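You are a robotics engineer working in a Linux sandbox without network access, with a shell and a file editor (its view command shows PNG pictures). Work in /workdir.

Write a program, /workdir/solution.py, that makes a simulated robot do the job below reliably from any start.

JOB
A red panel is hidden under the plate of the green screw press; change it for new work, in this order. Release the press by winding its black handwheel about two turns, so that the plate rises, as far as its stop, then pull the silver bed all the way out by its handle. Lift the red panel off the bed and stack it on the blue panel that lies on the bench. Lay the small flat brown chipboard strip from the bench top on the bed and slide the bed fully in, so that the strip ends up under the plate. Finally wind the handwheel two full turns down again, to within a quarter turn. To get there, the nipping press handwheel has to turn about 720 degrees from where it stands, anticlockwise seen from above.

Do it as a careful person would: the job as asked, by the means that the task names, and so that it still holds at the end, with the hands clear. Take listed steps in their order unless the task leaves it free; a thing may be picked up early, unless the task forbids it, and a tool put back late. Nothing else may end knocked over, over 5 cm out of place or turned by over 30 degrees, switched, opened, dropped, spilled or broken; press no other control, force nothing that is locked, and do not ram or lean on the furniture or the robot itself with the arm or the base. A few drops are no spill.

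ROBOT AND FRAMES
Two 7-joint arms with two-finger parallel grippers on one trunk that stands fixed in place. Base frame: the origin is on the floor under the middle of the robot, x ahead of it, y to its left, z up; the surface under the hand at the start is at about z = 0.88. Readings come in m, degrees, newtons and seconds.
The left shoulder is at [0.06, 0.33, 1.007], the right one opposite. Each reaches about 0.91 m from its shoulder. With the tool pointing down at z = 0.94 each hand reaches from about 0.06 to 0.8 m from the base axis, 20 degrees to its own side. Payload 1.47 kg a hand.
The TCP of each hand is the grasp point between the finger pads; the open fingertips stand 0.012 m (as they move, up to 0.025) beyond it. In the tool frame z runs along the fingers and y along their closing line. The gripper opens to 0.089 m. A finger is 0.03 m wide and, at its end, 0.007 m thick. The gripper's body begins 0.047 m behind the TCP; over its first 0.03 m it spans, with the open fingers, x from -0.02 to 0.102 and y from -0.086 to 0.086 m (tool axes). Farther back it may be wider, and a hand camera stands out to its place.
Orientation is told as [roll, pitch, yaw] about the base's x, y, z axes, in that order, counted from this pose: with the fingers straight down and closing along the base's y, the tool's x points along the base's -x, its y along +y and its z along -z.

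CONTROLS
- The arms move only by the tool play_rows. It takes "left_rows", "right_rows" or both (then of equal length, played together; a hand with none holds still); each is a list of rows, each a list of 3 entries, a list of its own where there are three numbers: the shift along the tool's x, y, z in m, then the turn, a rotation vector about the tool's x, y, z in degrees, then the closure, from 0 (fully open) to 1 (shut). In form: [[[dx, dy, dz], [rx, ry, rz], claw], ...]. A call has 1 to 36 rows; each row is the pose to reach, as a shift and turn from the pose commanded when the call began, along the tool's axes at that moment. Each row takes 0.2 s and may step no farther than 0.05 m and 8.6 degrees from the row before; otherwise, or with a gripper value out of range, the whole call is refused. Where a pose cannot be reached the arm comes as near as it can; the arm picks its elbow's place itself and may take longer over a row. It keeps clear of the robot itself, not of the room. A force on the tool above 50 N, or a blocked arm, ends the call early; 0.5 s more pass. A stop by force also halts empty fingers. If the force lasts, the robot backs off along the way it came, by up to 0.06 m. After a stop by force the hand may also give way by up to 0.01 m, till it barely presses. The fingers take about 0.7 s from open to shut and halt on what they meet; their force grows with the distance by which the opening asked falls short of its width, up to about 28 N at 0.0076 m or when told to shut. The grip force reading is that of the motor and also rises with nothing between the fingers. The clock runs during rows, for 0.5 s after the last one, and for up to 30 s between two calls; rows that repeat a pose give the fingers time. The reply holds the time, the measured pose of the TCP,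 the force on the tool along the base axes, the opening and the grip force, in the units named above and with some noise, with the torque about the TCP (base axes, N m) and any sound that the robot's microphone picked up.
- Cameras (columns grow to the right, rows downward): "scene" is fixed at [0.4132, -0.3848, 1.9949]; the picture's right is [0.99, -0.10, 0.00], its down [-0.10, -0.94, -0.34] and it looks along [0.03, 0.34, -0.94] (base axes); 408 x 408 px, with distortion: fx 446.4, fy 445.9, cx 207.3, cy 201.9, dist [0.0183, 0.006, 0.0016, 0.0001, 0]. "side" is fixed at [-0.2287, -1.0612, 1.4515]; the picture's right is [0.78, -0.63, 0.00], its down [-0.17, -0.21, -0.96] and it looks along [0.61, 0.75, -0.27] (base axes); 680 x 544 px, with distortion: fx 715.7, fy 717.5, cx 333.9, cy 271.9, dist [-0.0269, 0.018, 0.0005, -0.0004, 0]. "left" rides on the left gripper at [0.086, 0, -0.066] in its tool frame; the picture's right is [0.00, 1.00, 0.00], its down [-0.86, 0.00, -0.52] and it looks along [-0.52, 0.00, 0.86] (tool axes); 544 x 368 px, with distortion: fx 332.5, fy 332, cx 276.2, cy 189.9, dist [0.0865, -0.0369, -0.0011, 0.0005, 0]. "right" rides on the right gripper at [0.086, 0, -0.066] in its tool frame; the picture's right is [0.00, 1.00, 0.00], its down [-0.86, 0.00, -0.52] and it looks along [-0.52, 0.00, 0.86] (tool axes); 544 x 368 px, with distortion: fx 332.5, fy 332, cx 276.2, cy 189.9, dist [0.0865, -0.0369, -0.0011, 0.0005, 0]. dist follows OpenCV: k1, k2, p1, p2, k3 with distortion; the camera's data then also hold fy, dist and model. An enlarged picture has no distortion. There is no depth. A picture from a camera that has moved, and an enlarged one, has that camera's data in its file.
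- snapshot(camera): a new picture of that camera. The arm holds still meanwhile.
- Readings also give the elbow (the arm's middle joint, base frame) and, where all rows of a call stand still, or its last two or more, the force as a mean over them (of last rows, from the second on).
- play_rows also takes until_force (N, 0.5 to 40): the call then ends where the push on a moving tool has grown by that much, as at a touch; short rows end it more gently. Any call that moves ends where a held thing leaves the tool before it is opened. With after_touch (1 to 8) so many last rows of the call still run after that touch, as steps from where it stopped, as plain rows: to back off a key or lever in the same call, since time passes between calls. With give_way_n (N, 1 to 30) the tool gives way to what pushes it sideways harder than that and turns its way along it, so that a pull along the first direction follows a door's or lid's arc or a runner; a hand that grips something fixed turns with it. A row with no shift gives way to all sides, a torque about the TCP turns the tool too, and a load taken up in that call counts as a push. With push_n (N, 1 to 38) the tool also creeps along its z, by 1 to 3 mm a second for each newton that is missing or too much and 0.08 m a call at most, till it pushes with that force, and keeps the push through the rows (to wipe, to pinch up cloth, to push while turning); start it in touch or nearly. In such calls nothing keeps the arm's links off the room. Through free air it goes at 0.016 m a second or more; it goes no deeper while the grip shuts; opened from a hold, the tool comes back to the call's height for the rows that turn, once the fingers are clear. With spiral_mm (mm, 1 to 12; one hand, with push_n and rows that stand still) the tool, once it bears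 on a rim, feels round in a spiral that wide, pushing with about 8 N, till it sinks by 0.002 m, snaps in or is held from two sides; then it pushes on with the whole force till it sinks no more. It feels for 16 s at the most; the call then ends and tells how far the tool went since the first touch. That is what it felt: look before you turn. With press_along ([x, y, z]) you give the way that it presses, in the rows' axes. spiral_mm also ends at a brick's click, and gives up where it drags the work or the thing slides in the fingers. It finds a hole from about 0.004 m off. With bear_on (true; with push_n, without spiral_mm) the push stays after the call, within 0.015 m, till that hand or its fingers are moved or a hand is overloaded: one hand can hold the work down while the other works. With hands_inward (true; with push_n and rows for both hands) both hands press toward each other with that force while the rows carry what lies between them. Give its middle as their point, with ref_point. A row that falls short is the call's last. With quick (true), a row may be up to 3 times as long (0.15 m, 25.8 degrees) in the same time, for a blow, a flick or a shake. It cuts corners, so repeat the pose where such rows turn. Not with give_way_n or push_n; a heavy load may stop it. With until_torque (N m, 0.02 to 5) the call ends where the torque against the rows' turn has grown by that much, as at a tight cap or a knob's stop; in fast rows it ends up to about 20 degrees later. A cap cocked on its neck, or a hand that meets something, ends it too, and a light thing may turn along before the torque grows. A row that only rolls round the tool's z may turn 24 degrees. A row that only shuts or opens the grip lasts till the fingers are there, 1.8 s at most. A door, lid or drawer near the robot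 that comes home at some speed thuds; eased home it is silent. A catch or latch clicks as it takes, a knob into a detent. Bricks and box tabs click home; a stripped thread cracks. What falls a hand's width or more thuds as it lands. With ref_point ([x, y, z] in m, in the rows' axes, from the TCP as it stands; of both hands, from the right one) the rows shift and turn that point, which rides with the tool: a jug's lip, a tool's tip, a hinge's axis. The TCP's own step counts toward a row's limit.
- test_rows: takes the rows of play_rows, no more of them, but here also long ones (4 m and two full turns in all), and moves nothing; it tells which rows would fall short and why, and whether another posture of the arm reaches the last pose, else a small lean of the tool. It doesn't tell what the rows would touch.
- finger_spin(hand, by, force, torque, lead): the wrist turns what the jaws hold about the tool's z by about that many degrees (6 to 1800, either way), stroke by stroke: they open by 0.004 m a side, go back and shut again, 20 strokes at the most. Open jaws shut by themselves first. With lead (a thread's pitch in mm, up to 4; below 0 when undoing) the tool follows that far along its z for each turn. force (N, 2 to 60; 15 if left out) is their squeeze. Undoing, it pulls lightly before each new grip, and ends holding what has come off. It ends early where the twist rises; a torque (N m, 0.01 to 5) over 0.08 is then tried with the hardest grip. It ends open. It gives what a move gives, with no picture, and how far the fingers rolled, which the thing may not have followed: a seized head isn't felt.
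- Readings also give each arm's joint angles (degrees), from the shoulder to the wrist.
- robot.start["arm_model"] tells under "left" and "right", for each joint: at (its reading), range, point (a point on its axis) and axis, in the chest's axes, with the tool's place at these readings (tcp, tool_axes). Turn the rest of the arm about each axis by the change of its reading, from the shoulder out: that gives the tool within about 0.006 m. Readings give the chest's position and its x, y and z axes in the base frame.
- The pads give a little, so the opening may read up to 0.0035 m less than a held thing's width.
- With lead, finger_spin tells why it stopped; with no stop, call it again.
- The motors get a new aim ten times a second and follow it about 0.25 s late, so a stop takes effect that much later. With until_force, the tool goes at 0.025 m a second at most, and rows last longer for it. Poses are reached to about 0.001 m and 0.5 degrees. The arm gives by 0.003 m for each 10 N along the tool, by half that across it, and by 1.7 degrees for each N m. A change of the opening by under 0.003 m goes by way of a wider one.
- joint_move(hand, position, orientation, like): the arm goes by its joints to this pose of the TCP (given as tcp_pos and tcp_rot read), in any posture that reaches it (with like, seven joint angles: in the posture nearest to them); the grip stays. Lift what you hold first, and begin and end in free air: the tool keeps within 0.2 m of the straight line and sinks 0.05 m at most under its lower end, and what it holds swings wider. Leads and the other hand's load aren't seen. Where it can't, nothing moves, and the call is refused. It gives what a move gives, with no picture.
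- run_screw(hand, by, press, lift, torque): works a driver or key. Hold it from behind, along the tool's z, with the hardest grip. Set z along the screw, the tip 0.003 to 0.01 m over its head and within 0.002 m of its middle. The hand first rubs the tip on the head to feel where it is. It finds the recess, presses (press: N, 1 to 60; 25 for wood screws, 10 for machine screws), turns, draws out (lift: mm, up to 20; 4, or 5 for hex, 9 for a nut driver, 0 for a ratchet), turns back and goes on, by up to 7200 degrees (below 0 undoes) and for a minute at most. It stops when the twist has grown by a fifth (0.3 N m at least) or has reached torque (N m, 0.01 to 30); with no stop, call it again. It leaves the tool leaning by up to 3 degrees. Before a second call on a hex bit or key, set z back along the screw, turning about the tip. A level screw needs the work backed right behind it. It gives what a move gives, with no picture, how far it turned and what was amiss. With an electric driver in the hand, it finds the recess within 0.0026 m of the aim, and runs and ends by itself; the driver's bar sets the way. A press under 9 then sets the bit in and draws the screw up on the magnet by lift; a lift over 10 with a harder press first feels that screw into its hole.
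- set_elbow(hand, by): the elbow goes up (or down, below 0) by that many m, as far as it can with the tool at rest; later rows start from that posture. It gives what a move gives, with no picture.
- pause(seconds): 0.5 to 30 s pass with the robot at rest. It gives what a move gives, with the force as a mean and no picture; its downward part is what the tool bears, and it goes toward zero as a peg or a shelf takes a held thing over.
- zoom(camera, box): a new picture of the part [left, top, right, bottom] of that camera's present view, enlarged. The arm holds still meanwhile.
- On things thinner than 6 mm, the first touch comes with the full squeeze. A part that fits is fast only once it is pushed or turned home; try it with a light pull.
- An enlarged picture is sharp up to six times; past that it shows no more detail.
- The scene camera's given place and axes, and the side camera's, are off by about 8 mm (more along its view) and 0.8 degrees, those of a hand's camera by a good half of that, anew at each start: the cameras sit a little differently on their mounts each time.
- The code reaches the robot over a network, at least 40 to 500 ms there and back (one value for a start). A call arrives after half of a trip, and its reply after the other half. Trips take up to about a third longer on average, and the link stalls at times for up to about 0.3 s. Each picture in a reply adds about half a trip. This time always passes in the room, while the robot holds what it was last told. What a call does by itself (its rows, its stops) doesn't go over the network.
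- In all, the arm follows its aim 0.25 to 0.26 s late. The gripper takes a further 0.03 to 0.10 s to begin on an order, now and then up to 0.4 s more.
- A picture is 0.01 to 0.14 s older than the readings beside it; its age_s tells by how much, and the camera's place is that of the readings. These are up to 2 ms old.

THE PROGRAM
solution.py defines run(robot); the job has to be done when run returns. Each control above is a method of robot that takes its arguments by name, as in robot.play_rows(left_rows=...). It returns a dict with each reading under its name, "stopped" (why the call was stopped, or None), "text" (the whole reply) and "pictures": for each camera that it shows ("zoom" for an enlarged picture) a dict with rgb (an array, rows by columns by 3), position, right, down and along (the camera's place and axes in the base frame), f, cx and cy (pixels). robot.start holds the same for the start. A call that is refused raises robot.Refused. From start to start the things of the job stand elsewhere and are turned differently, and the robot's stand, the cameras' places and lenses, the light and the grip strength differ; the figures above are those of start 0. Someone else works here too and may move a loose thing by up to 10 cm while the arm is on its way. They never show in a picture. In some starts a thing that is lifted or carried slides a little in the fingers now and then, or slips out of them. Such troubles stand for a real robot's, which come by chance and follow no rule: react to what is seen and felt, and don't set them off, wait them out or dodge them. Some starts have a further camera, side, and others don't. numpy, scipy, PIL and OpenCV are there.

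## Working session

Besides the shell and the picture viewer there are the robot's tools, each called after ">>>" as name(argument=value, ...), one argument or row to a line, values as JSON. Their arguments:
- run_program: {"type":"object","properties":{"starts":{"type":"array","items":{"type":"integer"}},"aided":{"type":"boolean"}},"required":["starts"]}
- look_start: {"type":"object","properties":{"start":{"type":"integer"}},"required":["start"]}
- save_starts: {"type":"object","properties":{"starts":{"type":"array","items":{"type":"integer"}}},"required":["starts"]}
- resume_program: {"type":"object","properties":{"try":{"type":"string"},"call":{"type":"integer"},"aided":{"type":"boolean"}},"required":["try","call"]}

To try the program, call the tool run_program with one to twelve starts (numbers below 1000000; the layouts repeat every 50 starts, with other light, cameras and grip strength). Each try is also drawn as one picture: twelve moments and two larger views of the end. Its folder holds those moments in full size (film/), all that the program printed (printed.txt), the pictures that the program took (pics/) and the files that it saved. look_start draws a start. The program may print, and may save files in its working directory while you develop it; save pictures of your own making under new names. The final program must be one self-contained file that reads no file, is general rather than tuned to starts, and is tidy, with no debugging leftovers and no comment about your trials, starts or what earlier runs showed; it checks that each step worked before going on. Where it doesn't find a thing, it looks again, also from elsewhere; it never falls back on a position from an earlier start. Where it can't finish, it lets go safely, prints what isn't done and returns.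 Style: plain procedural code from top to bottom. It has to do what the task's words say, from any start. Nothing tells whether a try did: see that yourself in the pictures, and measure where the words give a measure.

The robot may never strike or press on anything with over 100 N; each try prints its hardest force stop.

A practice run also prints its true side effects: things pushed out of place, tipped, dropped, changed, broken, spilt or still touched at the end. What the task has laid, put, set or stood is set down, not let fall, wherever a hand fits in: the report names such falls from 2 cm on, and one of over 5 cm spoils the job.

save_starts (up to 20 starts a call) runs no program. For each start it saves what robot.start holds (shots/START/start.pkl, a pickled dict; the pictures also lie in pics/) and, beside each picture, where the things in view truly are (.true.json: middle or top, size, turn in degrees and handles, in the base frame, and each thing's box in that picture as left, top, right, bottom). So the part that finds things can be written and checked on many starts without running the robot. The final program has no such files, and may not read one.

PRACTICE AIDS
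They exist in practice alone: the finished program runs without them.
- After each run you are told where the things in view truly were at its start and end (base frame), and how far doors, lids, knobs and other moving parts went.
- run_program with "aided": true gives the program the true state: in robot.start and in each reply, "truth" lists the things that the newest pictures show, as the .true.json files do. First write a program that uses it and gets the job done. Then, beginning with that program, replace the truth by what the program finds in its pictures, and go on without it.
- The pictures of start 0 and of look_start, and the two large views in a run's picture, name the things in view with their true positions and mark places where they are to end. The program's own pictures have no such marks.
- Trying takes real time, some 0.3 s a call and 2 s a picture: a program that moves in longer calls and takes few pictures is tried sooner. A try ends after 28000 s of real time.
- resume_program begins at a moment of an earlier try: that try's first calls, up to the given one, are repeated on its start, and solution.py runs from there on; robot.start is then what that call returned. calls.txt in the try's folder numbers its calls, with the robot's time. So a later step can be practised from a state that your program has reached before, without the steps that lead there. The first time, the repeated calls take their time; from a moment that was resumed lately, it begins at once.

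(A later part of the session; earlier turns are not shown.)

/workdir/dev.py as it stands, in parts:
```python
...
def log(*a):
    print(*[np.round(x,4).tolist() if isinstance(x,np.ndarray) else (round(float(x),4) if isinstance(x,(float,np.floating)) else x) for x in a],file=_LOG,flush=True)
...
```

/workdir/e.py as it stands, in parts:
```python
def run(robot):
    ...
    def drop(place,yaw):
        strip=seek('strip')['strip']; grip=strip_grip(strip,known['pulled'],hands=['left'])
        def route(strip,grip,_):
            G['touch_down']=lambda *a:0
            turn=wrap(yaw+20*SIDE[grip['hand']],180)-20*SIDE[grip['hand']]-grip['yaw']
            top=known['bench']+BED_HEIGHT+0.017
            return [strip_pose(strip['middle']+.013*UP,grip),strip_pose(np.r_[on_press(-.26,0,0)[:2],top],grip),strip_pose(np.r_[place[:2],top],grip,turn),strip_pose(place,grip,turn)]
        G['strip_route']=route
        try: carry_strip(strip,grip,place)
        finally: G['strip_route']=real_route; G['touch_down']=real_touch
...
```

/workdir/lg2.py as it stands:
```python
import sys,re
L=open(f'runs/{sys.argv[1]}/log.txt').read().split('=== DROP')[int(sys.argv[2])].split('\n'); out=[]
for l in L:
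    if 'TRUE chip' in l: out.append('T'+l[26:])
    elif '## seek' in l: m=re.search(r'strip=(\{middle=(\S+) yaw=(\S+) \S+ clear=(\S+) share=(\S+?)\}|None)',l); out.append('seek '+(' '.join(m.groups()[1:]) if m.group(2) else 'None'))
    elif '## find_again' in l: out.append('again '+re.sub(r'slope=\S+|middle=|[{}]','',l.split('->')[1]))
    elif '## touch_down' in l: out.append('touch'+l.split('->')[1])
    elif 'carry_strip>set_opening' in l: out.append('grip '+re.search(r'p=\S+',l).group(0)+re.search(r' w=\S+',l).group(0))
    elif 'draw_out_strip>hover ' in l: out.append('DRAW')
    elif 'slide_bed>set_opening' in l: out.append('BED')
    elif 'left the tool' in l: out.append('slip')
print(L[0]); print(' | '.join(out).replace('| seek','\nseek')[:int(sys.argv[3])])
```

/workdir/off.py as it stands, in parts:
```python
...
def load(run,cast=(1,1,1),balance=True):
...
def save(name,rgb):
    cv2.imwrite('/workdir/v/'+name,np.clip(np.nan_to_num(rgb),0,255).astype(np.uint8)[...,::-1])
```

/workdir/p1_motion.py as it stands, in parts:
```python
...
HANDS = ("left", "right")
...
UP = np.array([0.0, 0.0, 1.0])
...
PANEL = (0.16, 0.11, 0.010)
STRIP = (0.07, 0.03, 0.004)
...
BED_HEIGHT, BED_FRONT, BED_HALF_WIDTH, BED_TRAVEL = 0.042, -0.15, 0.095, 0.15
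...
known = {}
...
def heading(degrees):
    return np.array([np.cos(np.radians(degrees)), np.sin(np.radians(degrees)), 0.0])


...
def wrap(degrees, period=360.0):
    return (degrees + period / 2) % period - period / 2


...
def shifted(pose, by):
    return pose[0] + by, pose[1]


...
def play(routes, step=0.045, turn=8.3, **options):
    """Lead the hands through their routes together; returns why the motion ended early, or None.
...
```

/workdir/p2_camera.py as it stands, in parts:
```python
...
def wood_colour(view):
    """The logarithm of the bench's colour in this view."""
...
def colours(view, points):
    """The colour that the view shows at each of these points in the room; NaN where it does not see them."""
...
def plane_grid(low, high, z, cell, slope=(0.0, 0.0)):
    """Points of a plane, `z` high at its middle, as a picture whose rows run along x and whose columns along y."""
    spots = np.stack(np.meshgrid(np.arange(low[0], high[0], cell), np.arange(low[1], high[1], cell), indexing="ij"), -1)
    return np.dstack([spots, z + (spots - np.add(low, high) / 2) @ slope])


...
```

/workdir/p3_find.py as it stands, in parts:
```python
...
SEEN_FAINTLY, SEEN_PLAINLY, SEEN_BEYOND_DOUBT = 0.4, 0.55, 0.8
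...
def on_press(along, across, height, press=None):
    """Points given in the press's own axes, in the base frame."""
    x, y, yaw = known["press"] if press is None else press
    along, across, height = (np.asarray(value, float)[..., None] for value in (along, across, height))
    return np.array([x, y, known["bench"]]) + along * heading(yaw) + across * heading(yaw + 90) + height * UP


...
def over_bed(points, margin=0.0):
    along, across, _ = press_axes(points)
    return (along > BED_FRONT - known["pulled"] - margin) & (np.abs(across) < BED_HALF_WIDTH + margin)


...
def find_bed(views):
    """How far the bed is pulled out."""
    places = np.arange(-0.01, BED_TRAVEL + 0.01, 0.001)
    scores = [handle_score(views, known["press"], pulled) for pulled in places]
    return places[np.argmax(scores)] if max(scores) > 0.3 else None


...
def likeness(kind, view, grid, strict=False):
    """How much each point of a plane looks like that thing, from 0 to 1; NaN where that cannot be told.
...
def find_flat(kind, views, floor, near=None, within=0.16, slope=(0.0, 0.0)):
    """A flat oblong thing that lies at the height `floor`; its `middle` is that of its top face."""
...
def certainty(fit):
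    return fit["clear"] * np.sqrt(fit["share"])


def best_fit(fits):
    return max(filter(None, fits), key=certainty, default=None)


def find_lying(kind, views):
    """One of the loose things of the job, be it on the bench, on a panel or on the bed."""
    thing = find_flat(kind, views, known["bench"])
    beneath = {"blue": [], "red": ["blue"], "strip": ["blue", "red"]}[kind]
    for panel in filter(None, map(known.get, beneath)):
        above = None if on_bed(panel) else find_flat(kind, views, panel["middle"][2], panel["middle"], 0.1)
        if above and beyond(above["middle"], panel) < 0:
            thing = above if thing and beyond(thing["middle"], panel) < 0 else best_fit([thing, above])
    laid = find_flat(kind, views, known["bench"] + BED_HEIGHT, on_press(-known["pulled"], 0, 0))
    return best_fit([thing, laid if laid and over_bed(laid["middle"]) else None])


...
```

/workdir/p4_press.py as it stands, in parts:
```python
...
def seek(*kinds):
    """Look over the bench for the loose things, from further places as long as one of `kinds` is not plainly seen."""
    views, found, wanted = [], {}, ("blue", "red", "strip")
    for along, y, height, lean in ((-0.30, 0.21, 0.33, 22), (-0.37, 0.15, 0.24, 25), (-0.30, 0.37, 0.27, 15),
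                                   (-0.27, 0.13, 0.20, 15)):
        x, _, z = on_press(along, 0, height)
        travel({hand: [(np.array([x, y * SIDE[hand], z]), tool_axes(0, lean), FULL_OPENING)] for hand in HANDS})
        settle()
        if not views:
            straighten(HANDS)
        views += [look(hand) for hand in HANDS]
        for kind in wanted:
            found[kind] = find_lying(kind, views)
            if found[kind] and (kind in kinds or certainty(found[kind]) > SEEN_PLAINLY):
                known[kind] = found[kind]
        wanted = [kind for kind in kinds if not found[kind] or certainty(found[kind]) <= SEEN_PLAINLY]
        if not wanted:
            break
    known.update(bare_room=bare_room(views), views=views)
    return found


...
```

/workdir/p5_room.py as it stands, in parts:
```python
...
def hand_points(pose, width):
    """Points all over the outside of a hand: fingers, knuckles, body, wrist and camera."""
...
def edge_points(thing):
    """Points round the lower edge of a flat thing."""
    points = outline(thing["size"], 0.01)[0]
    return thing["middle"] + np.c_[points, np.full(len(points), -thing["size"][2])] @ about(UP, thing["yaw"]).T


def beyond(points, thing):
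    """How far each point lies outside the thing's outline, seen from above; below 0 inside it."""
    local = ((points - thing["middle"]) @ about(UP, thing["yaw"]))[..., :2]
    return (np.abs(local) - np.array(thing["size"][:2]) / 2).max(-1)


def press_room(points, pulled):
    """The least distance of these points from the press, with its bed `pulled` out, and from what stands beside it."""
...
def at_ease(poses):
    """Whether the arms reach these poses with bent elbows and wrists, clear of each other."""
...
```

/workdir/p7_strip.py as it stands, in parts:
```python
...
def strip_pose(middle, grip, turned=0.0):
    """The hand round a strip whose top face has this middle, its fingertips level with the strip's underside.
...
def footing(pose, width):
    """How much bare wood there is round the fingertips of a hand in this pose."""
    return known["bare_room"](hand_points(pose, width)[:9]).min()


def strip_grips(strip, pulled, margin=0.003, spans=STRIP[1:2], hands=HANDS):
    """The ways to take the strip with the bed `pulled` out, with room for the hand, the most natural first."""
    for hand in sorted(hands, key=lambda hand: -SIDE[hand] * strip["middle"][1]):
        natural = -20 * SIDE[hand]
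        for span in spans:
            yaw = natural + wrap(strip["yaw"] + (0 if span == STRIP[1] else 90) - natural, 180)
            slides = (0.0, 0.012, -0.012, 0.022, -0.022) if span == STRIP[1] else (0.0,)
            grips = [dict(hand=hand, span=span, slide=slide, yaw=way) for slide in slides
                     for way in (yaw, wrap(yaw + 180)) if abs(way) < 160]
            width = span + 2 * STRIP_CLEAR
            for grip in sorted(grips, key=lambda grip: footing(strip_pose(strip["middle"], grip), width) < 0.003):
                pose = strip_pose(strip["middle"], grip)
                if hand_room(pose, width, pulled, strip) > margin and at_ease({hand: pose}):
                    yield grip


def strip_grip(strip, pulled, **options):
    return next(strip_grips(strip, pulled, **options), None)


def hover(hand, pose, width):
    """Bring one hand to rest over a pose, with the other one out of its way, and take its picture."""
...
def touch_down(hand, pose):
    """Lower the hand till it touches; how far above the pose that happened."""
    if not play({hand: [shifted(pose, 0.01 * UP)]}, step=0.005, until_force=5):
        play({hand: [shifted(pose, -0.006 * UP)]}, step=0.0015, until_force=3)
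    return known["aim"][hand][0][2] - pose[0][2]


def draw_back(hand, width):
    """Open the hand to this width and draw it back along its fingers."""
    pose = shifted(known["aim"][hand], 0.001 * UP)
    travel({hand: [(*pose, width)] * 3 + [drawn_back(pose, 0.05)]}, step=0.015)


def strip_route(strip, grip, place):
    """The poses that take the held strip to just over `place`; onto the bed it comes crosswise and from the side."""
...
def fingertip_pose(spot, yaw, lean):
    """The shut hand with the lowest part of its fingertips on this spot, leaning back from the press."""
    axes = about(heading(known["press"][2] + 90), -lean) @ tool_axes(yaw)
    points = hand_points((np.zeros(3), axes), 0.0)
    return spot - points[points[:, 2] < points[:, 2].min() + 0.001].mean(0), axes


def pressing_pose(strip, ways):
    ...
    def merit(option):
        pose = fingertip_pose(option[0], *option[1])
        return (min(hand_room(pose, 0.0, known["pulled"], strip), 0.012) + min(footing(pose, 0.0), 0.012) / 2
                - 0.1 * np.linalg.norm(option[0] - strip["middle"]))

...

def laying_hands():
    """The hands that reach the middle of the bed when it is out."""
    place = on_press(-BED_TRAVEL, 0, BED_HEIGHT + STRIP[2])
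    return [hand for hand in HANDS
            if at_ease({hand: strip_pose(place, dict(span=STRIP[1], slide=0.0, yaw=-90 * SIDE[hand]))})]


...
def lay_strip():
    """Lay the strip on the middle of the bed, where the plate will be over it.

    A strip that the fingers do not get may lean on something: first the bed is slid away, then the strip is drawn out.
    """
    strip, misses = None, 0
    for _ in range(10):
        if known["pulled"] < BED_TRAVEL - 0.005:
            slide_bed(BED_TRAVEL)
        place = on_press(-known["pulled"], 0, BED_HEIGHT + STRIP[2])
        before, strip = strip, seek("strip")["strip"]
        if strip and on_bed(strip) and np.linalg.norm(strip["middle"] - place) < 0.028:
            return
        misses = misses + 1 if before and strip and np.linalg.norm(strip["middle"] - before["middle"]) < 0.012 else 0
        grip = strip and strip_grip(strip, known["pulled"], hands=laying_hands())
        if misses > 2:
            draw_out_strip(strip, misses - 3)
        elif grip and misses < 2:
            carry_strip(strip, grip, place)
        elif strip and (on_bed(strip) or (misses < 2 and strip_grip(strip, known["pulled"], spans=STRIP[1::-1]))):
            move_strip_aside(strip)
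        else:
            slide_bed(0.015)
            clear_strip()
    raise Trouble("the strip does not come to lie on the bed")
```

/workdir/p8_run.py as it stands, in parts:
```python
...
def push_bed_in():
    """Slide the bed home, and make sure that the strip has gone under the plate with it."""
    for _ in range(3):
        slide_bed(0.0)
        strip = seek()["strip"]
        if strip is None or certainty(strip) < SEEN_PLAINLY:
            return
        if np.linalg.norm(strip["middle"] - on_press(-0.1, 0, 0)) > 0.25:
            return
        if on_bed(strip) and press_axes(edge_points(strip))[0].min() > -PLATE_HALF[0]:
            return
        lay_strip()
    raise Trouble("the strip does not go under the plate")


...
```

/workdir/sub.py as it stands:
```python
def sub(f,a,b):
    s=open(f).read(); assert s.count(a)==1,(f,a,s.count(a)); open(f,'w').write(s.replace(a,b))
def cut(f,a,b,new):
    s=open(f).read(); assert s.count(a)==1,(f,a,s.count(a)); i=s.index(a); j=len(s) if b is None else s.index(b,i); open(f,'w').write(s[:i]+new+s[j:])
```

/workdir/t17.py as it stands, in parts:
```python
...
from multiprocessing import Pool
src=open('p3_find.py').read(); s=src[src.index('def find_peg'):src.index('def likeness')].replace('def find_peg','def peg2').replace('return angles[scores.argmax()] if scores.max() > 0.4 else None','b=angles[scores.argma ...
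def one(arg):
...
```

>>> run_program(
  starts=[29,4,20,15],
  aided=true,
)

```text
start 29: the program ran to its end; ended at 1646 s after 606 calls; force stops 0; side effects: none; picture: runs/033_start29/film.png
truly, at the start (base frame, m): nipping press handwheel middle [0.733, -0.03, 1.146], turned to 719.6 degrees (shut 0.0, open 1080.0); nipping press bed middle [0.707, -0.03, 0.917], slid to 0.0 (shut 0.0, open 0.15); paper-faced lid panel middle [0.352, -0.28, 0.885], turned 77.0 degrees; chipboard offcut middle [0.297, 0.347, 0.882], turned 133.0 degrees
truly, at the end (base frame, m): nipping press handwheel middle [0.733, -0.03, 1.146], turned to 0.0 degrees (shut 0.0, open 1080.0); nipping press bed middle [0.557, -0.03, 0.917], slid to 0.15 (shut 0.0, open 0.15); paper-faced lid panel middle [0.353, -0.281, 0.895], turned -104.0 degrees; paper-faced lid panel middle [0.352, -0.28, 0.885], turned 77.0 degrees; chipboard offcut middle [0.475, 0.258, 0.889], turned 131.0 degrees; nipping press bed plate top [0.595, -0.03, 0.922], turned -90.0 degrees; foil press switch middle [0.683, 0.335, 1.108], turned to -8.0 degrees (shut -8.0, open 8.0); foil press dial middle [0.678, 0.412, 1.108], turned to -60.0 degrees (shut -60.0, open 60.0); foil press lever middle [0.78, 0.283, 1.26], turned to -0.0 degrees (shut 0.0, open 60.0); paper-faced lid panel middle [0.565, 0.206, 0.885], turned -9.0 degrees; hot foil head middle [0.745, 0.374, 1.008], slid to -0.0 (shut 0.0, open 0.04); sanding block middle [0.62, -0.47, 0.895], turned 0.0 degrees; foil press bed middle [0.707, 0.38, 0.917], slid to 0.0 (shut 0.0, open 0.15); paste brush middle [0.68, -0.385, 0.888], turned 0.0 degrees
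truly, parts that move: nipping press handwheel turns from 0 (shut) to 1080 (open) degrees: 719.6 at the start, -0 to 719.6 on the way, 0 at the end; nipping press bed slides from 0 (shut) to 150 (open) mm: 0 at the start, 0 to 150 on the way, 150 at the end; foil press switch turns from -8 (shut) to 8 (open) degrees: -8 at the start, -8 to -8 on the way, -8 at the end; foil press dial turns from -60 (shut) to 60 (open) degrees: -60 at the start, -60 to -60 on the way, -60 at the end; foil press lever turns from 0 (shut) to 60 (open) degrees: -0 at the start, -0 to -0 on the way, -0 at the end; hot foil head slides from 0 (shut) to 40 (open) mm: -0 at the start, -0 to -0 on the way, -0 at the end; foil press bed slides from 0 (shut) to 150 (open) mm: 0 at the start, 0 to 0 on the way, 0 at the end; nipping press platen slides from 0 (shut) to 27 (open) mm: 18 at the start, 0 to 18 on the way, 0 at the end
dark [-0.256, 0.162, 0.009] yaw -46 tilt 30 -> TROUBLE 138 the strip does not come to lie on the bed
dark [-0.256, 0.162, 0.009] yaw -46 tilt 30 -> OK 147 calls [-0.21, 0.001, 0.045]
dark [-0.259, 0.248, 0.012] yaw 18 tilt 15 -> OK 21 calls [-0.21, 0.003, 0.045]
dark [-0.272, 0.243, 0.009] yaw 38 tilt 11 -> TROUBLE 112 the strip does not come to lie on the bed
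dark [-0.272, 0.243, 0.009] yaw 38 tilt 11 -> TROUBLE 229 the strip does not come to lie on the bed

start 4: the program ran to its end; ended at 1009 s after 314 calls; force stops 0; side effects: none; picture: runs/033_start4/film.png
truly, at the start (base frame, m): nipping press handwheel middle [0.733, 0.07, 1.146], turned to 719.6 degrees (shut 0.0, open 1080.0); nipping press bed middle [0.707, 0.07, 0.917], slid to 0.0 (shut 0.0, open 0.15); paper-faced lid panel middle [0.745, 0.07, 0.927], turned -90.0 degrees; paper-faced lid panel middle [0.367, -0.096, 0.885], turned 49.0 degrees; chipboard offcut middle [0.317, 0.244, 0.882], turned 7.0 degrees
truly, at the end (base frame, m): nipping press handwheel middle [0.733, 0.07, 1.146], turned to -0.0 degrees (shut 0.0, open 1080.0); nipping press bed middle [0.693, 0.07, 0.917], slid to 0.0144 (shut 0.0, open 0.15); paper-faced lid panel middle [0.369, -0.097, 0.895], turned -132.0 degrees; paper-faced lid panel middle [0.367, -0.096, 0.885], turned 49.0 degrees; chipboard offcut middle [0.323, -0.041, 0.887], turned -41.0 degrees; foil press switch middle [0.683, 0.435, 1.108], turned to -8.0 degrees (shut -8.0, open 8.0); foil press dial middle [0.678, 0.512, 1.108], turned to -60.0 degrees (shut -60.0, open 60.0); foil press lever middle [0.78, 0.383, 1.26], turned to -0.0 degrees (shut 0.0, open 60.0); paper-faced lid panel middle [0.584, 0.29, 0.885], turned 0.0 degrees; sanding block middle [0.62, -0.37, 0.895], turned 0.0 degrees; empty tape core middle [0.595, -0.48, 0.889], turned -90.0 degrees; hot foil head middle [0.745, 0.474, 1.008], slid to -0.0 (shut 0.0, open 0.04); paste brush middle [0.68, -0.285, 0.888], turned 0.0 degrees
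truly, parts that move: nipping press handwheel turns from 0 (shut) to 1080 (open) degrees: 719.6 at the start, -0 to 719.6 on the way, -0 at the end; nipping press bed slides from 0 (shut) to 150 (open) mm: 0 at the start, 0 to 150 on the way, 14.4 at the end; foil press switch turns from -8 (shut) to 8 (open) degrees: -8 at the start, -8 to -8 on the way, -8 at the end; foil press dial turns from -60 (shut) to 60 (open) degrees: -60 at the start, -60 to -60 on the way, -60 at the end; foil press lever turns from 0 (shut) to 60 (open) degrees: -0 at the start, -0 to -0 on the way, -0 at the end; hot foil head slides from 0 (shut) to 40 (open) mm: -0 at the start, -0 to -0 on the way, -0 at the end; nipping press platen slides from 0 (shut) to 27 (open) mm: 18 at the start, 0 to 18 on the way, 0 at the end; panels drawer slides from 0 (shut) to 340 (open) mm: 0 at the start, 0 to 0 on the way, 0 at the end
dark [-0.243, 0.197, 0.011] yaw 55 tilt 17 -> OK 21 calls [-0.211, 0.003, 0.045]
stack [-0.423, -0.11, 0.007] yaw 49 tilt 20 -> TROUBLE 42 the strip is not to be seen
stack [-0.423, -0.11, 0.007] yaw 49 tilt 20 -> TROUBLE 100 the strip is not to be seen

start 20: the program ran to its end; ended at 1530 s after 488 calls; force stops 0; side effects: none; picture: runs/033_start20/film.png
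truly, at the start (base frame, m): nipping press handwheel middle [0.733, 0.02, 1.146], turned to 719.6 degrees (shut 0.0, open 1080.0); nipping press bed middle [0.707, 0.02, 0.917], slid to 0.0 (shut 0.0, open 0.15); paper-faced lid panel middle [0.386, 0.051, 0.885], turned -161.0 degrees; chipboard offcut middle [0.334, 0.214, 0.882], turned 162.0 degrees
truly, at the end (base frame, m): nipping press handwheel middle [0.733, 0.02, 1.146], turned to 0.0 degrees (shut 0.0, open 1080.0); nipping press bed middle [0.687, 0.02, 0.917], slid to 0.0204 (shut 0.0, open 0.15); paper-faced lid panel middle [0.386, 0.052, 0.895], turned 19.0 degrees; paper-faced lid panel middle [0.386, 0.051, 0.885], turned -161.0 degrees; chipboard offcut middle [0.371, 0.114, 0.898], turned 65.0 degrees; nipping press bed plate top [0.725, 0.02, 0.922], turned -90.0 degrees; foil press switch middle [0.683, 0.385, 1.108], turned to -8.0 degrees (shut -8.0, open 8.0); foil press dial middle [0.678, 0.462, 1.108], turned to -60.0 degrees (shut -60.0, open 60.0); foil press lever middle [0.78, 0.333, 1.26], turned to -0.0 degrees (shut 0.0, open 60.0); paper-faced lid panel middle [0.564, 0.238, 0.885], turned 1.0 degrees; sanding block middle [0.62, -0.42, 0.895], turned 0.0 degrees; hot foil head middle [0.745, 0.424, 1.008], slid to -0.0 (shut 0.0, open 0.04); paste brush middle [0.68, -0.335, 0.888], turned 0.0 degrees; foil press bed middle [0.707, 0.43, 0.917], slid to 0.0 (shut 0.0, open 0.15); empty tape core middle [0.595, -0.53, 0.889], turned -90.0 degrees
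truly, parts that move: nipping press handwheel turns from 0 (shut) to 1080 (open) degrees: 719.6 at the start, -0 to 719.6 on the way, 0 at the end; nipping press bed slides from 0 (shut) to 150 (open) mm: 0 at the start, 0 to 150 on the way, 20.4 at the end; foil press switch turns from -8 (shut) to 8 (open) degrees: -8 at the start, -8 to -8 on the way, -8 at the end; foil press dial turns from -60 (shut) to 60 (open) degrees: -60 at the start, -60 to -60 on the way, -60 at the end; foil press lever turns from 0 (shut) to 60 (open) degrees: -0 at the start, -0 to -0 on the way, -0 at the end; hot foil head slides from 0 (shut) to 40 (open) mm: -0 at the start, -0 to -0 on the way, -0 at the end; foil press bed slides from 0 (shut) to 150 (open) mm: 0 at the start, 0 to 0 on the way, 0 at the end; nipping press platen slides from 0 (shut) to 27 (open) mm: 18 at the start, 0 to 18 on the way, 0 at the end
dark [-0.279, 0.213, 0.01] yaw 28 tilt 11 -> TROUBLE 124 the strip does not come to lie on the bed
dark [-0.279, 0.213, 0.01] yaw 28 tilt 11 -> OK 164 calls [-0.211, 0.004, 0.046]
stack [-0.374, 0.092, 0.019] yaw -26 tilt 28 -> TROUBLE 42 the strip is not to be seen
stack [-0.374, 0.092, 0.019] yaw -26 tilt 28 -> TROUBLE 107 the strip is not to be seen

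start 15: the program ran to its end; ended at 1562 s after 541 calls; force stops 0; side effects: none; picture: runs/033_start15/film.png
truly, at the start (base frame, m): nipping press handwheel middle [0.733, 0.02, 1.146], turned to 719.6 degrees (shut 0.0, open 1080.0); nipping press bed middle [0.707, 0.02, 0.917], slid to 0.0 (shut 0.0, open 0.15); paper-faced lid panel middle [0.364, 0.078, 0.885], turned 8.0 degrees; chipboard offcut middle [0.39, 0.179, 0.882], turned 88.0 degrees; nipping press bed plate top [0.745, 0.02, 0.922], turned -90.0 degrees
truly, at the end (base frame, m): nipping press handwheel middle [0.733, 0.02, 1.146], turned to 0.2 degrees (shut 0.0, open 1080.0); nipping press bed middle [0.557, 0.02, 0.917], slid to 0.15 (shut 0.0, open 0.15); paper-faced lid panel middle [0.362, 0.078, 0.895], turned 8.0 degrees; paper-faced lid panel middle [0.364, 0.078, 0.885], turned 8.0 degrees; chipboard offcut middle [0.502, 0.264, 0.887], turned 0.0 degrees; nipping press bed plate top [0.595, 0.02, 0.922], turned -90.0 degrees; foil press switch middle [0.683, 0.385, 1.108], turned to -8.0 degrees (shut -8.0, open 8.0); foil press lever middle [0.78, 0.333, 1.26], turned to -0.0 degrees (shut 0.0, open 60.0); paper-faced lid panel middle [0.596, 0.241, 0.885], turned 0.0 degrees; sanding block middle [0.62, -0.42, 0.895], turned 0.0 degrees; hot foil head middle [0.745, 0.424, 1.008], slid to -0.0 (shut 0.0, open 0.04); paste brush middle [0.68, -0.335, 0.888], turned 0.0 degrees; foil press bed middle [0.707, 0.43, 0.917], slid to 0.0 (shut 0.0, open 0.15); empty tape core middle [0.595, -0.53, 0.889], turned -90.0 degrees
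truly, parts that move: nipping press handwheel turns from 0 (shut) to 1080 (open) degrees: 719.6 at the start, -0 to 719.6 on the way, 0.2 at the end; nipping press bed slides from 0 (shut) to 150 (open) mm: 0 at the start, 0 to 150 on the way, 150 at the end; foil press switch turns from -8 (shut) to 8 (open) degrees: -8 at the start, -8 to -8 on the way, -8 at the end; foil press lever turns from 0 (shut) to 60 (open) degrees: -0 at the start, -0 to -0 on the way, -0 at the end; hot foil head slides from 0 (shut) to 40 (open) mm: -0 at the start, -0 to -0 on the way, -0 at the end; foil press bed slides from 0 (shut) to 150 (open) mm: 0 at the start, 0 to 0 on the way, 0 at the end; nipping press platen slides from 0 (shut) to 27 (open) mm: 18 at the start, 0 to 18 on the way, 0 at the end
dark [-0.225, 0.242, 0.009] yaw -90 tilt 27 -> TROUBLE 132 the strip does not come to lie on the bed
dark [-0.225, 0.242, 0.009] yaw -90 tilt 27 -> TROUBLE 269 the strip does not come to lie on the bed
```

```bash
cd /workdir && python3 lg2.py 033_start15 1 1300; echo; python3 lg2.py 033_start20 1 1300;  echo; python3 lg2.py 033_start29 -1 1100; echo; python3 lg2.py 033_start29 1 900; grep -A3 "draw_out_strip>touch_down  {'until_force': 3" runs/033_start15/log.txt | grep -v '^ ' | head -8 | cut -c1-150
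```

```text
 dark [-0.2195, 0.2416, 0.038] 92.7316
seek [0.5341,0.0207,0.9263] 89.995 0.963 1.000 | again  [0.5346,0.0214,0.9263] yaw=89.282  clear=0.995 share=1.000 | touch -0.001 | grip p=[0.5333,0.0221,0.9478] w=0.0299 | T[0.52, 0.263, 0.889] 0.0 27 
seek [0.5209,0.2639,0.8843] -89.982 0.896 1.000 
seek [0.521,0.2639,0.8843] -89.996 0.891 1.000 | again  [0.5209,0.2642,0.8843] yaw=-89.993  clear=0.613 share=0.833 | touch 0.008 | grip p=[0.5204,0.2624,0.9151] w=0.0181 | T[0.513, 0.263, 0.887] 0.0 20 
seek [0.5134,0.2635,0.8843] 89.998 0.889 1.000 | again  [0.5142,0.2644,0.8843] yaw=89.874  clear=0.672 share=0.875 | touch 0.008 | grip p=[0.5115,0.2686,0.9151] w=0.0183 | T[0.507, 0.263, 0.887] 0.0 20 
seek [0.5075,0.264,0.8843] -89.948 0.892 1.000 | BED 
seek [0.507,0.2657,0.8843] 90.000 0.966 0.812 | BED 
seek [0.5074,0.2638,0.8843] 89.999 0.882 1.000 | DRAW | again  [0.5074,0.2637,0.8843] yaw=-89.807  clear=0.713 share=0.979 | touch 0.007 
seek [0.5077,0.2644,0.8843] 89.992 0.885 1.000 | DRAW | again  [0.5076,0.2643,0.8843] yaw=89.963  clear=0.693 share=0.979 | touch 0.007 | T[0.508, 0.263, 0.887] 0.0 20 
seek [0.5086,0.2638,0.8843] -89.991 0.862 1.000 | DRAW | again  [0.5082,0.2639,0.8843] yaw=89.586  clear=0.691 share=0.979 | touch 0.007 
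seek [0.5086,0.2637,0.8843] 89.982 0.889 1.000 | DRAW | again  [0.508,0.2658,0.8843] yaw=

 dark [-0.2796, 0.2125, 0.038] 31.0499
seek [0.5321,0.0209,0.9253] 89.215 0.931 1.000 | again  [0.532,0.0204,0.9253] yaw=89.956  clear=0.979 share=1.000 | touch 0.000 | grip p=[0.5323,0.0204,0.9475] w=0.0299 | T[0.467, 0.234, 0.889] -62.0 11 
seek [0.4666,0.2356,0.8833] 29.773 0.929 1.000 
seek [0.4662,0.2353,0.8833] 30.472 0.915 1.000 | again  [0.4666,0.2336,0.8833] yaw=28.642  clear=0.986 share=0.979 | touch 0.009 | grip p=[0.4569,0.2255,0.9164] w=0.0184 | slip | T[0.466, 0.237, 0.889] -60.0 11 
seek [0.4655,0.2376,0.8833] 31.504 0.923 1.000 | again  None 
seek [0.4653,0.2377,0.8833] 31.691 0.909 1.000 | BED 
seek [0.4661,0.238,0.8833] 31.248 0.939 1.000 | BED 
seek [0.4657,0.2382,0.8833] 31.396 0.938 1.000 | DRAW | again  None | touch 0.009 
seek [0.4657,0.2379,0.8833] 31.601 0.931 1.000 | DRAW | again  None | touch 0.010 | T[0.467, 0.237, 0.889] -60.0 11 
seek [0.466,0.2374,0.8833] 31.424 0.923 1.000 | DRAW | again  None | touch 0.010 | T[0.467, 0.236, 0.889] -60.0 11 
seek [0.4661,0.2373,0.8833] 31.672 0.908 1.000 | DRAW | again  None | touch 0.009 
seek [0.4667,0.2373,0.8833] 31.703 0.944 1.000 | DRAW | again  None | touch 0.009 
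seek [0.4666,0.2386,0.8833] 31.905 0.913 1.000 | DRAW | again  None | touch 0.009 | T[0.467, 0.235, 0.889] -60.0 11 
seek [0.4671,0.2356,0.8833] 31.613 0.933 1.000 | DRAW | again  None 

 dark [-0.2729, 0.2427, 0.038] 40.9462
seek [0.5347,-0.0288,0.9256] 89.929 0.995 1.000 | again  [0.5346,-0.0278,0.9256] yaw=89.997  clear=0.986 share=1.000 | touch 0.000 | grip p=[0.5353,-0.0275,0.9475] w=0.03 | T[0.473, 0.213, 0.889] 128.0 11 
seek [0.4719,0.213,0.8836] 39.698 0.875 1.000 
seek [0.4718,0.2128,0.8836] 39.748 0.858 1.000 | again  None 
seek [0.4718,0.2131,0.8836] 39.721 0.880 1.000 | again  None 
seek [0.4718,0.213,0.8836] 39.669 0.876 1.000 | BED 
seek [0.4721,0.2129,0.8836] 39.368 0.910 1.000 | BED 
seek [0.4719,0.213,0.8836] 39.505 0.867 1.000 | DRAW | again  None | touch 0.009 
seek [0.4721,0.2128,0.8836] 39.618 0.861 1.000 | DRAW | again  None | touch 0.009 
seek [0.4722,0.2129,0.8836] 39.653 0.870 1.000 | DRAW | again  None | touch 0.009 
seek [0.4723,0.2132,0.8836] 39.236 0.890 1.000 | DRAW | again  None | touch 0.008 
seek [0.4726,0.2131,0.8836] 39.389 0.853 1.000 | DRAW | again  None | touch 0.009 | T[0.475, 0.234, 0.889] 127.0 11 
seek [0.4745,0.2342,0.8836] 38.676 0.885 1.000 | again  None 
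seek [0.4746,0.2339,0.8836] 38.460 0.894 1.000 | again  None 
seek [0.4745,0.2338,0.8836] 38.473 0.867 1.0

 dark [-0.2558, 0.1648, 0.038] 132.8307
seek [0.5351,-0.031,0.9256] 89.895 0.985 1.000 | again  [0.535,-0.0301,0.9256] yaw=89.999  clear=0.992 share=1.000 | touch -0.000 | grip p=[0.5356,-0.0292,0.9475] w=0.03 | T[0.489, 0.132, 0.889] -136.0 30 
seek [0.4885,0.1312,0.8836] -46.345 0.645 1.000 
seek [0.4884,0.1311,0.8836] -46.343 0.667 1.000 | again  [0.4873,0.1337,0.8836] yaw=-46.066  clear=0.822 share=0.708 | touch 0.009 | grip p=[0.4871,0.1343,0.9154] w=0.0177 | T[0.483, 0.126, 0.888] -137.0 25 
seek [0.483,0.1246,0.8836] -46.759 0.634 1.000 | again  [0.4819,0.1262,0.8836] yaw=-47.045  clear=0.815 share=0.667 | touch 0.009 | grip p=[0.4822,0.1256,0.9151] w=0.0188 | T[0.478, 0.121, 0.888] -137.0 23 
seek [0.4778,0.1198,0.8836] -46.387 0.623 1.000 | BED 
seek [0.4768,0.12,0.8836] -46.164 0.609 1.000 | BED 
seek [0.4775,0.1197,0.8836] -46.963 0.574 1.000 | DRAW | again  [0.4775,0.1229,0.8836] yaw=-46.303  clear=0.871 share=0.81
331 t=854.9 draw_out_strip>touch_down  {'until_force': 3} | l n=11 p=[0.5071,0.262,0.9155] F=[-0.7,0.5,-0.3] w=0.0002 g=17.1 q=[19,0,-10,125,0,54,-81]
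332 t=857.8 lay_strip>draw_out_strip   | l n=11 p=[0.4669,0.2622,0.9139] F=[0.9,-0.3,1.2] w=0.0002 g=17.2 q=[19,-7,-9,134,-1,53,-79]
--
342 t=896.7 draw_out_strip>touch_down  {'until_force': 3} | l n=11 p=[0.5067,0.2655,0.9154] F=[-0.7,1.1,0.5] w=0.0001 g=16.9 q=[18,0,-9,125,0,54,-81]
343 t=899.5 lay_strip>draw_out_strip   | l n=11 p=[0.4864,0.2992,0.9124] F=[-0.7,-0.3,-0.1] w=0.0001 g=17.4 q=[16,-4,-11,130,-1,53,-85]
--
353 t=936.3 draw_out_strip>touch_down  {'until_force': 3} | l n=11 p=[0.5072,0.2653,0.9156] F=[0.5,-0.1,0.8] w=0.0 g=13.1 q=[17,0,-9,125,0,54,-81]
354 t=939.1 lay_strip>draw_out_strip   | l n=11 p=[0.4869,0.2298,0.9141] F=[0.2,-0.9,-0.5] w=0.0 g=13.1 q=[20,-2,-6,128,0,53,-76]
```

```bash
cd /workdir && cat > t33.py <<'F'
# share of the strip's carry where a dropped strip would lean on the dark panel or on the stack
from off import *
import re
res={}
for f in sorted(glob.glob('runs/02[1-9]_*/log.txt')):
    s=int(f.split('start')[1].split('/')[0])%50
    if s in res: continue
    L=open(f).read()
    if 'left the tool' in L and s not in(): 
        if any('left the tool' in b and 'carry_strip' in a for a,b in zip(L.split('\n'),L.split('\n')[1:])): continue
    d=pickle.load(open(f.replace('log.txt','log.pkl'),'rb')); known.clear(); known.update(d['known']); known['bare_room']=lambda p:np.ones(len(np.atleast_2d(p)))
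    dark=None
    for c in re.findall(r'TRUE [^\[]*\[(.*?)\]',L):
        c=np.array(c.split(','),float)
        if abs(c[1]-known['press'][1]-.22)<.003 and abs(c[2]-.885)<.002: dark=dict(middle=c,yaw=0,size=PANEL); break
    m=re.findall(r'find_again \S+ -> \{middle=\[(\S+)\] yaw=(\S+)',L)
    m=[(np.array(a.split(','),float),float(b)) for a,b in m]; m=[x for x in m if x[0][2]<.887]
    strip=dict(middle=m[-1][0],yaw=m[-1][1],size=STRIP,slope=(0,0)); known['pulled']=.15
    grip=strip_grip(strip,.15,hands=laying_hands())
    if not grip: print(s,'no grip'); continue
    P=strip_route(strip,grip,on_press(-.15,0,BED_HEIGHT+.004))
    tot=0; a=dict(dark=0,stack=0)
    for p,q in zip(P,P[1:]):
        l=np.linalg.norm(q[0]-p[0]); tot+=l
        yaw=np.degrees(np.arctan2(q[1][1,0],q[1][0,0])); t=dict(strip,middle=q[0],yaw=yaw)
        for k,pan in(('dark',dark),('stack',known['blue'])):
            if pan and not over_bed(q[0]) and beyond(q[0],pan)>0 and beyond(edge_points(t),pan).min()<0: a[k]+=l
    res[s]=(round(tot,2),round(a['dark']/tot,2),round(a['stack']/tot,2))
print({k:tuple(map(float,v)) for k,v in sorted(res.items())}); print(len(res),np.mean(list(res.values()),0))
F
python3 t33.py
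```

```text
11 no grip
{0: (0.44, 0.0, 0.0), 1: (0.32, 0.0, 0.0), 2: (0.44, 0.0, 0.0), 3: (0.4, 0.0, 0.0), 4: (0.35, 0.0, 0.0), 5: (0.53, 0.03, 0.0), 6: (0.29, 0.0, 0.0), 7: (0.32, 0.0, 0.0), 8: (0.44, 0.0, 0.0), 9: (0.36, 0.0, 0.0), 10: (0.48, 0.0, 0.0), 11: (0.44, 0.0, 0.0), 12: (0.38, 0.26, 0.0), 13: (0.45, 0.0, 0.09), 14: (0.29, 0.0, 0.0), 15: (0.29, 0.0, 0.23), 16: (0.29, 0.0, 0.16), 17: (0.37, 0.0, 0.0), 18: (0.43, 0.0, 0.0), 19: (0.34, 0.0, 0.0), 20: (0.35, 0.0, 0.0), 21: (0.33, 0.0, 0.0), 22: (0.3, 0.0, 0.0), 23: (0.33, 0.0, 0.0), 24: (0.37, 0.0, 0.0), 25: (0.36, 0.0, 0.0), 26: (0.43, 0.0, 0.0), 27: (0.52, 0.0, 0.0), 28: (0.49, 0.0, 0.0), 29: (0.5, 0.0, 0.0)}
30 [0.3877 0.0097 0.016 ]
```

```bash
cd /workdir && cat > t34.py <<'F'
from off import *
rows=[]
for run,k in (('033_start4',8),('033_start20',8),('032_start4',8)):
    d,V=load(run); b=known['balance']; known.update(d['known']); known['balance']=b
    S=[v for v in V if 'seek' in v['who']]
    i=max(j for j in range(len(S)-k+1) if abs(S[j]['position'][1]-.21)<.012 and S[j]['position'][2]>1.28 and (j+k==len(S) or S[j+2]['position'][2]<1.28))
    vs=S[i:i+k]; known['pulled']=find_bed(vs) or 0.0
    tr=[t for v in vs for t in v['truth'] if 'offcut' in t['name']][0]; c=np.array(tr['centre'])
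    print(run,c,tr['yaw']+90,tr.get('tilt'),'beyond',beyond(c,known['red']).round(3))
    g=plane_grid(c[:2]-.06,c[:2]+.06,c[2]+.002,0.001)[:120,:120][::-1,::-1]
    rows.append(np.hstack([colours(v,g) for v in vs])); rows.append(np.hstack([np.dstack([255*likeness('strip',v,g)]*3) for v in vs]))
    for h in (0,.01,.02):
        o=[]
        for w in [vs[:2],vs[:4],vs]+[[v] for v in vs]:
            s=find_flat('strip',w,known['bench']+h,known['red']['middle'],.13)
            o.append('-' if not s else f"{certainty(s):.2f}@{1000*np.linalg.norm((s['middle']-c)[:2]):.0f}")
        print('  ',h,*o)
save('s81.png',np.vstack(rows))
F
python3 t34.py
```

```text
033_start4 [ 0.323 -0.041  0.887] 49.0 20 beyond 0.017
   0 - 0.42@1 - - - - 0.48@2 - - - -
   0.01 - - - - - - - - - - -
   0.02 - - - - - - - - - - -
033_start20 [0.371 0.114 0.898] 155.0 28 beyond 0.008
   0 0.47@7 0.44@3 - - - 0.87@3 - - - - -
   0.01 - 0.61@3 0.57@1 - - 0.83@2 - - - - -
   0.02 - 0.74@3 0.58@5 - - 0.80@2 - - - - -
032_start4 [ 0.31  -0.048  0.894] -52.0 19 beyond 0.023
   0 - 0.49@12 0.63@11 - - - 0.78@10 - - - 0.77@10
   0.01 - 0.56@7 0.56@7 - - - 0.75@6 - - - 0.76@6
   0.02 - 0.77@1 0.77@1 - - - 0.74@2 - - - 0.74@2
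```

View /workdir/v/s81.png

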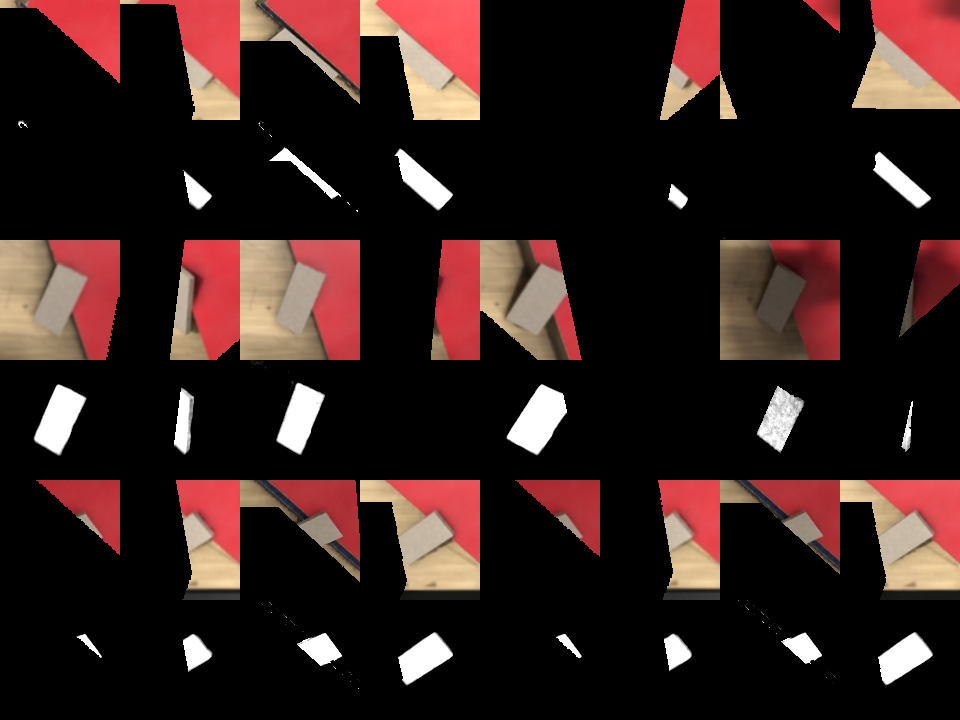

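```bash
cd /workdir && python3 - <<'F'
from sub import *
sub('p3_find.py','''panel["middle"], 0.1)
        if above and beyond(above["middle"], panel) < 0:
            thing = above if thing and beyond(thing["middle"], panel) < 0 else best_fit([thing, above])
''','''panel["middle"], 0.12)
        if thing and beyond(thing["middle"], panel) < 0:
            thing = above or thing
        elif above and beyond(above["middle"], panel) < 0.03 and not plainly_seen(thing):
            thing = best_fit([thing, above])
''')
sub('p3_find.py','''def best_fit(fits):''','''def plainly_seen(fit):
    return fit is not None and certainty(fit) > SEEN_PLAINLY


def best_fit(fits):''')
sub('p4_press.py','''(kind in kinds or certainty(found[kind]) > SEEN_PLAINLY)''','''(kind in kinds or plainly_seen(found[kind]))''')
sub('p4_press.py','''if not found[kind] or certainty(found[kind]) <= SEEN_PLAINLY]''','''if not plainly_seen(found[kind])]''')
sub('p8_run.py','''        if strip is None or certainty(strip) < SEEN_PLAINLY:
            return
        if np.linalg.norm(strip["middle"] - on_press(-0.1, 0, 0)) > 0.25:
''','''        if not plainly_seen(strip) or np.linalg.norm(strip["middle"] - on_press(-0.1, 0, 0)) > 0.25:
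''')
sub('p7_strip.py','''    """How much bare wood there is round the fingertips of a hand in this pose."""
    return known["bare_room"](hand_points(pose, width)[:9]).min()''','''    """How much bare wood there is round the fingertips of a hand in this pose, as far as it matters."""
    return min(round(known["bare_room"](hand_points(pose, width)[:9]).min(), 3), 0.012)''')
sub('p7_strip.py','''key=lambda grip: footing(strip_pose(strip["middle"], grip), width) < 0.003)''','''key=lambda grip: -footing(strip_pose(strip["middle"], grip), width))''')
sub('p7_strip.py','''min(footing(pose, 0.0), 0.012) / 2''','''footing(pose, 0.0) / 2''')
sub('p7_strip.py','''def laying_hands():''','''def wipe_strip_down(strip):
    """If the strip may be leaning on a panel, wipe it off the edge with a fingertip that skims over the panel."""
    hand, edge = HANDS[int(strip["middle"][1] < 0)], edge_points(strip)

    def room(shift):
        return np.minimum(known["bare_room"](edge + shift), 0.03)

    away = max(range(0, 360, 15), key=lambda way: np.mean(room(0.02 * heading(way)) - room(-0.02 * heading(way))))
    depth = edge @ heading(away)
    behind = edge[depth < depth.min() + 0.01].mean(0) - 0.03 * heading(away)
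    pose = fingertip_pose(np.r_[behind[:2], known["bench"] + PANEL[2] + 0.005], wrap(away + 90, 180), 0)
    if room(0).min() > 0.003 or press_room(hand_points(pose, 0.0), known["pulled"]) < 0.005 or not at_ease({hand: pose}):
        return False
    hover(hand, pose, 0.0)
    touch_down(hand, pose)
    skimming = shifted(known["aim"][hand], 0.002 * UP)
    play({hand: [skimming] * 2 + [shifted(skimming, 0.07 * heading(away))]}, step=0.005, until_force=5)
    draw_back(hand, 0.0)
    return True


def laying_hands():''')
sub('p7_strip.py','''    A strip that the fingers do not get may lean on something: first the bed is slid away, then the strip is drawn out.
''','''    A strip that the fingers do not get may lean on something: it is wiped down, the bed is slid away, it is drawn out.
''')
sub('p7_strip.py','''    for _ in range(10):
        if known["pulled"]''','''    for _ in range(14):
        if known["pulled"]''')
sub('p7_strip.py','''        if misses > 2:
''','''        if misses % 3 == 1 and wipe_strip_down(strip):
            continue
        if misses > 2:
''')
F
awk 'length>120' p[0-9]_*.py
cat > t35.py <<'F'
from off import *
rows=[]
for run in ('033_start29','033_start20'):
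    d,V=load(run); b=known['balance']; known.update(d['known']); known['balance']=b; known['pulled']=.15
    H=[v for v in V if 'hover' in v['who']]
    L=open(f'runs/{run}/log.txt').read().split('\n')
    bad=[int(L[i-k].split()[0]) for i,l in enumerate(L) if 'find_again' in l and 'None' in l for k in (1,) if L[i-k][0].isdigit()]
    for v in [v for v in H if v['n'] in bad][-12::9]:
        tr=[t for t in v['truth'] if 'offcut' in t['name']][0]; c=np.array(tr['centre'])
        g=plane_grid(c[:2]-.07,c[:2]+.07,.884,0.0007)[:200,:200][::-1,::-1]
        rows.append(np.hstack([cv2.resize(v['rgb'],(296,200)),colours(v,g),np.dstack([255*likeness('strip',v,g)]*3)]))
        rgb=np.log(colours(v,c[None]+[0,0,.002])+5)[0]-wood_colour(v); print(run,v['n'],rgb,rgb[2]-(rgb[0]+rgb[1])/2,np.exp(wood_colour(v)))
save('s82.png',np.vstack(rows))
F
python3 t35.py
```

```text
    if room(0).min() > 0.003 or press_room(hand_points(pose, 0.0), known["pulled"]) < 0.005 or not at_ease({hand: pose}):
033_start29 444 [-0.4212 -0.3807 -0.2138] 0.18718553 [161.     139.9481 107.849 ]
033_start29 583 [-0.3974 -0.3544 -0.194 ] 0.18189144 [170.     146.9976 112.9405]
033_start20 212 [0.0951 0.1558 0.322 ] 0.19662237 [173.     151.1145 117.9535]
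```

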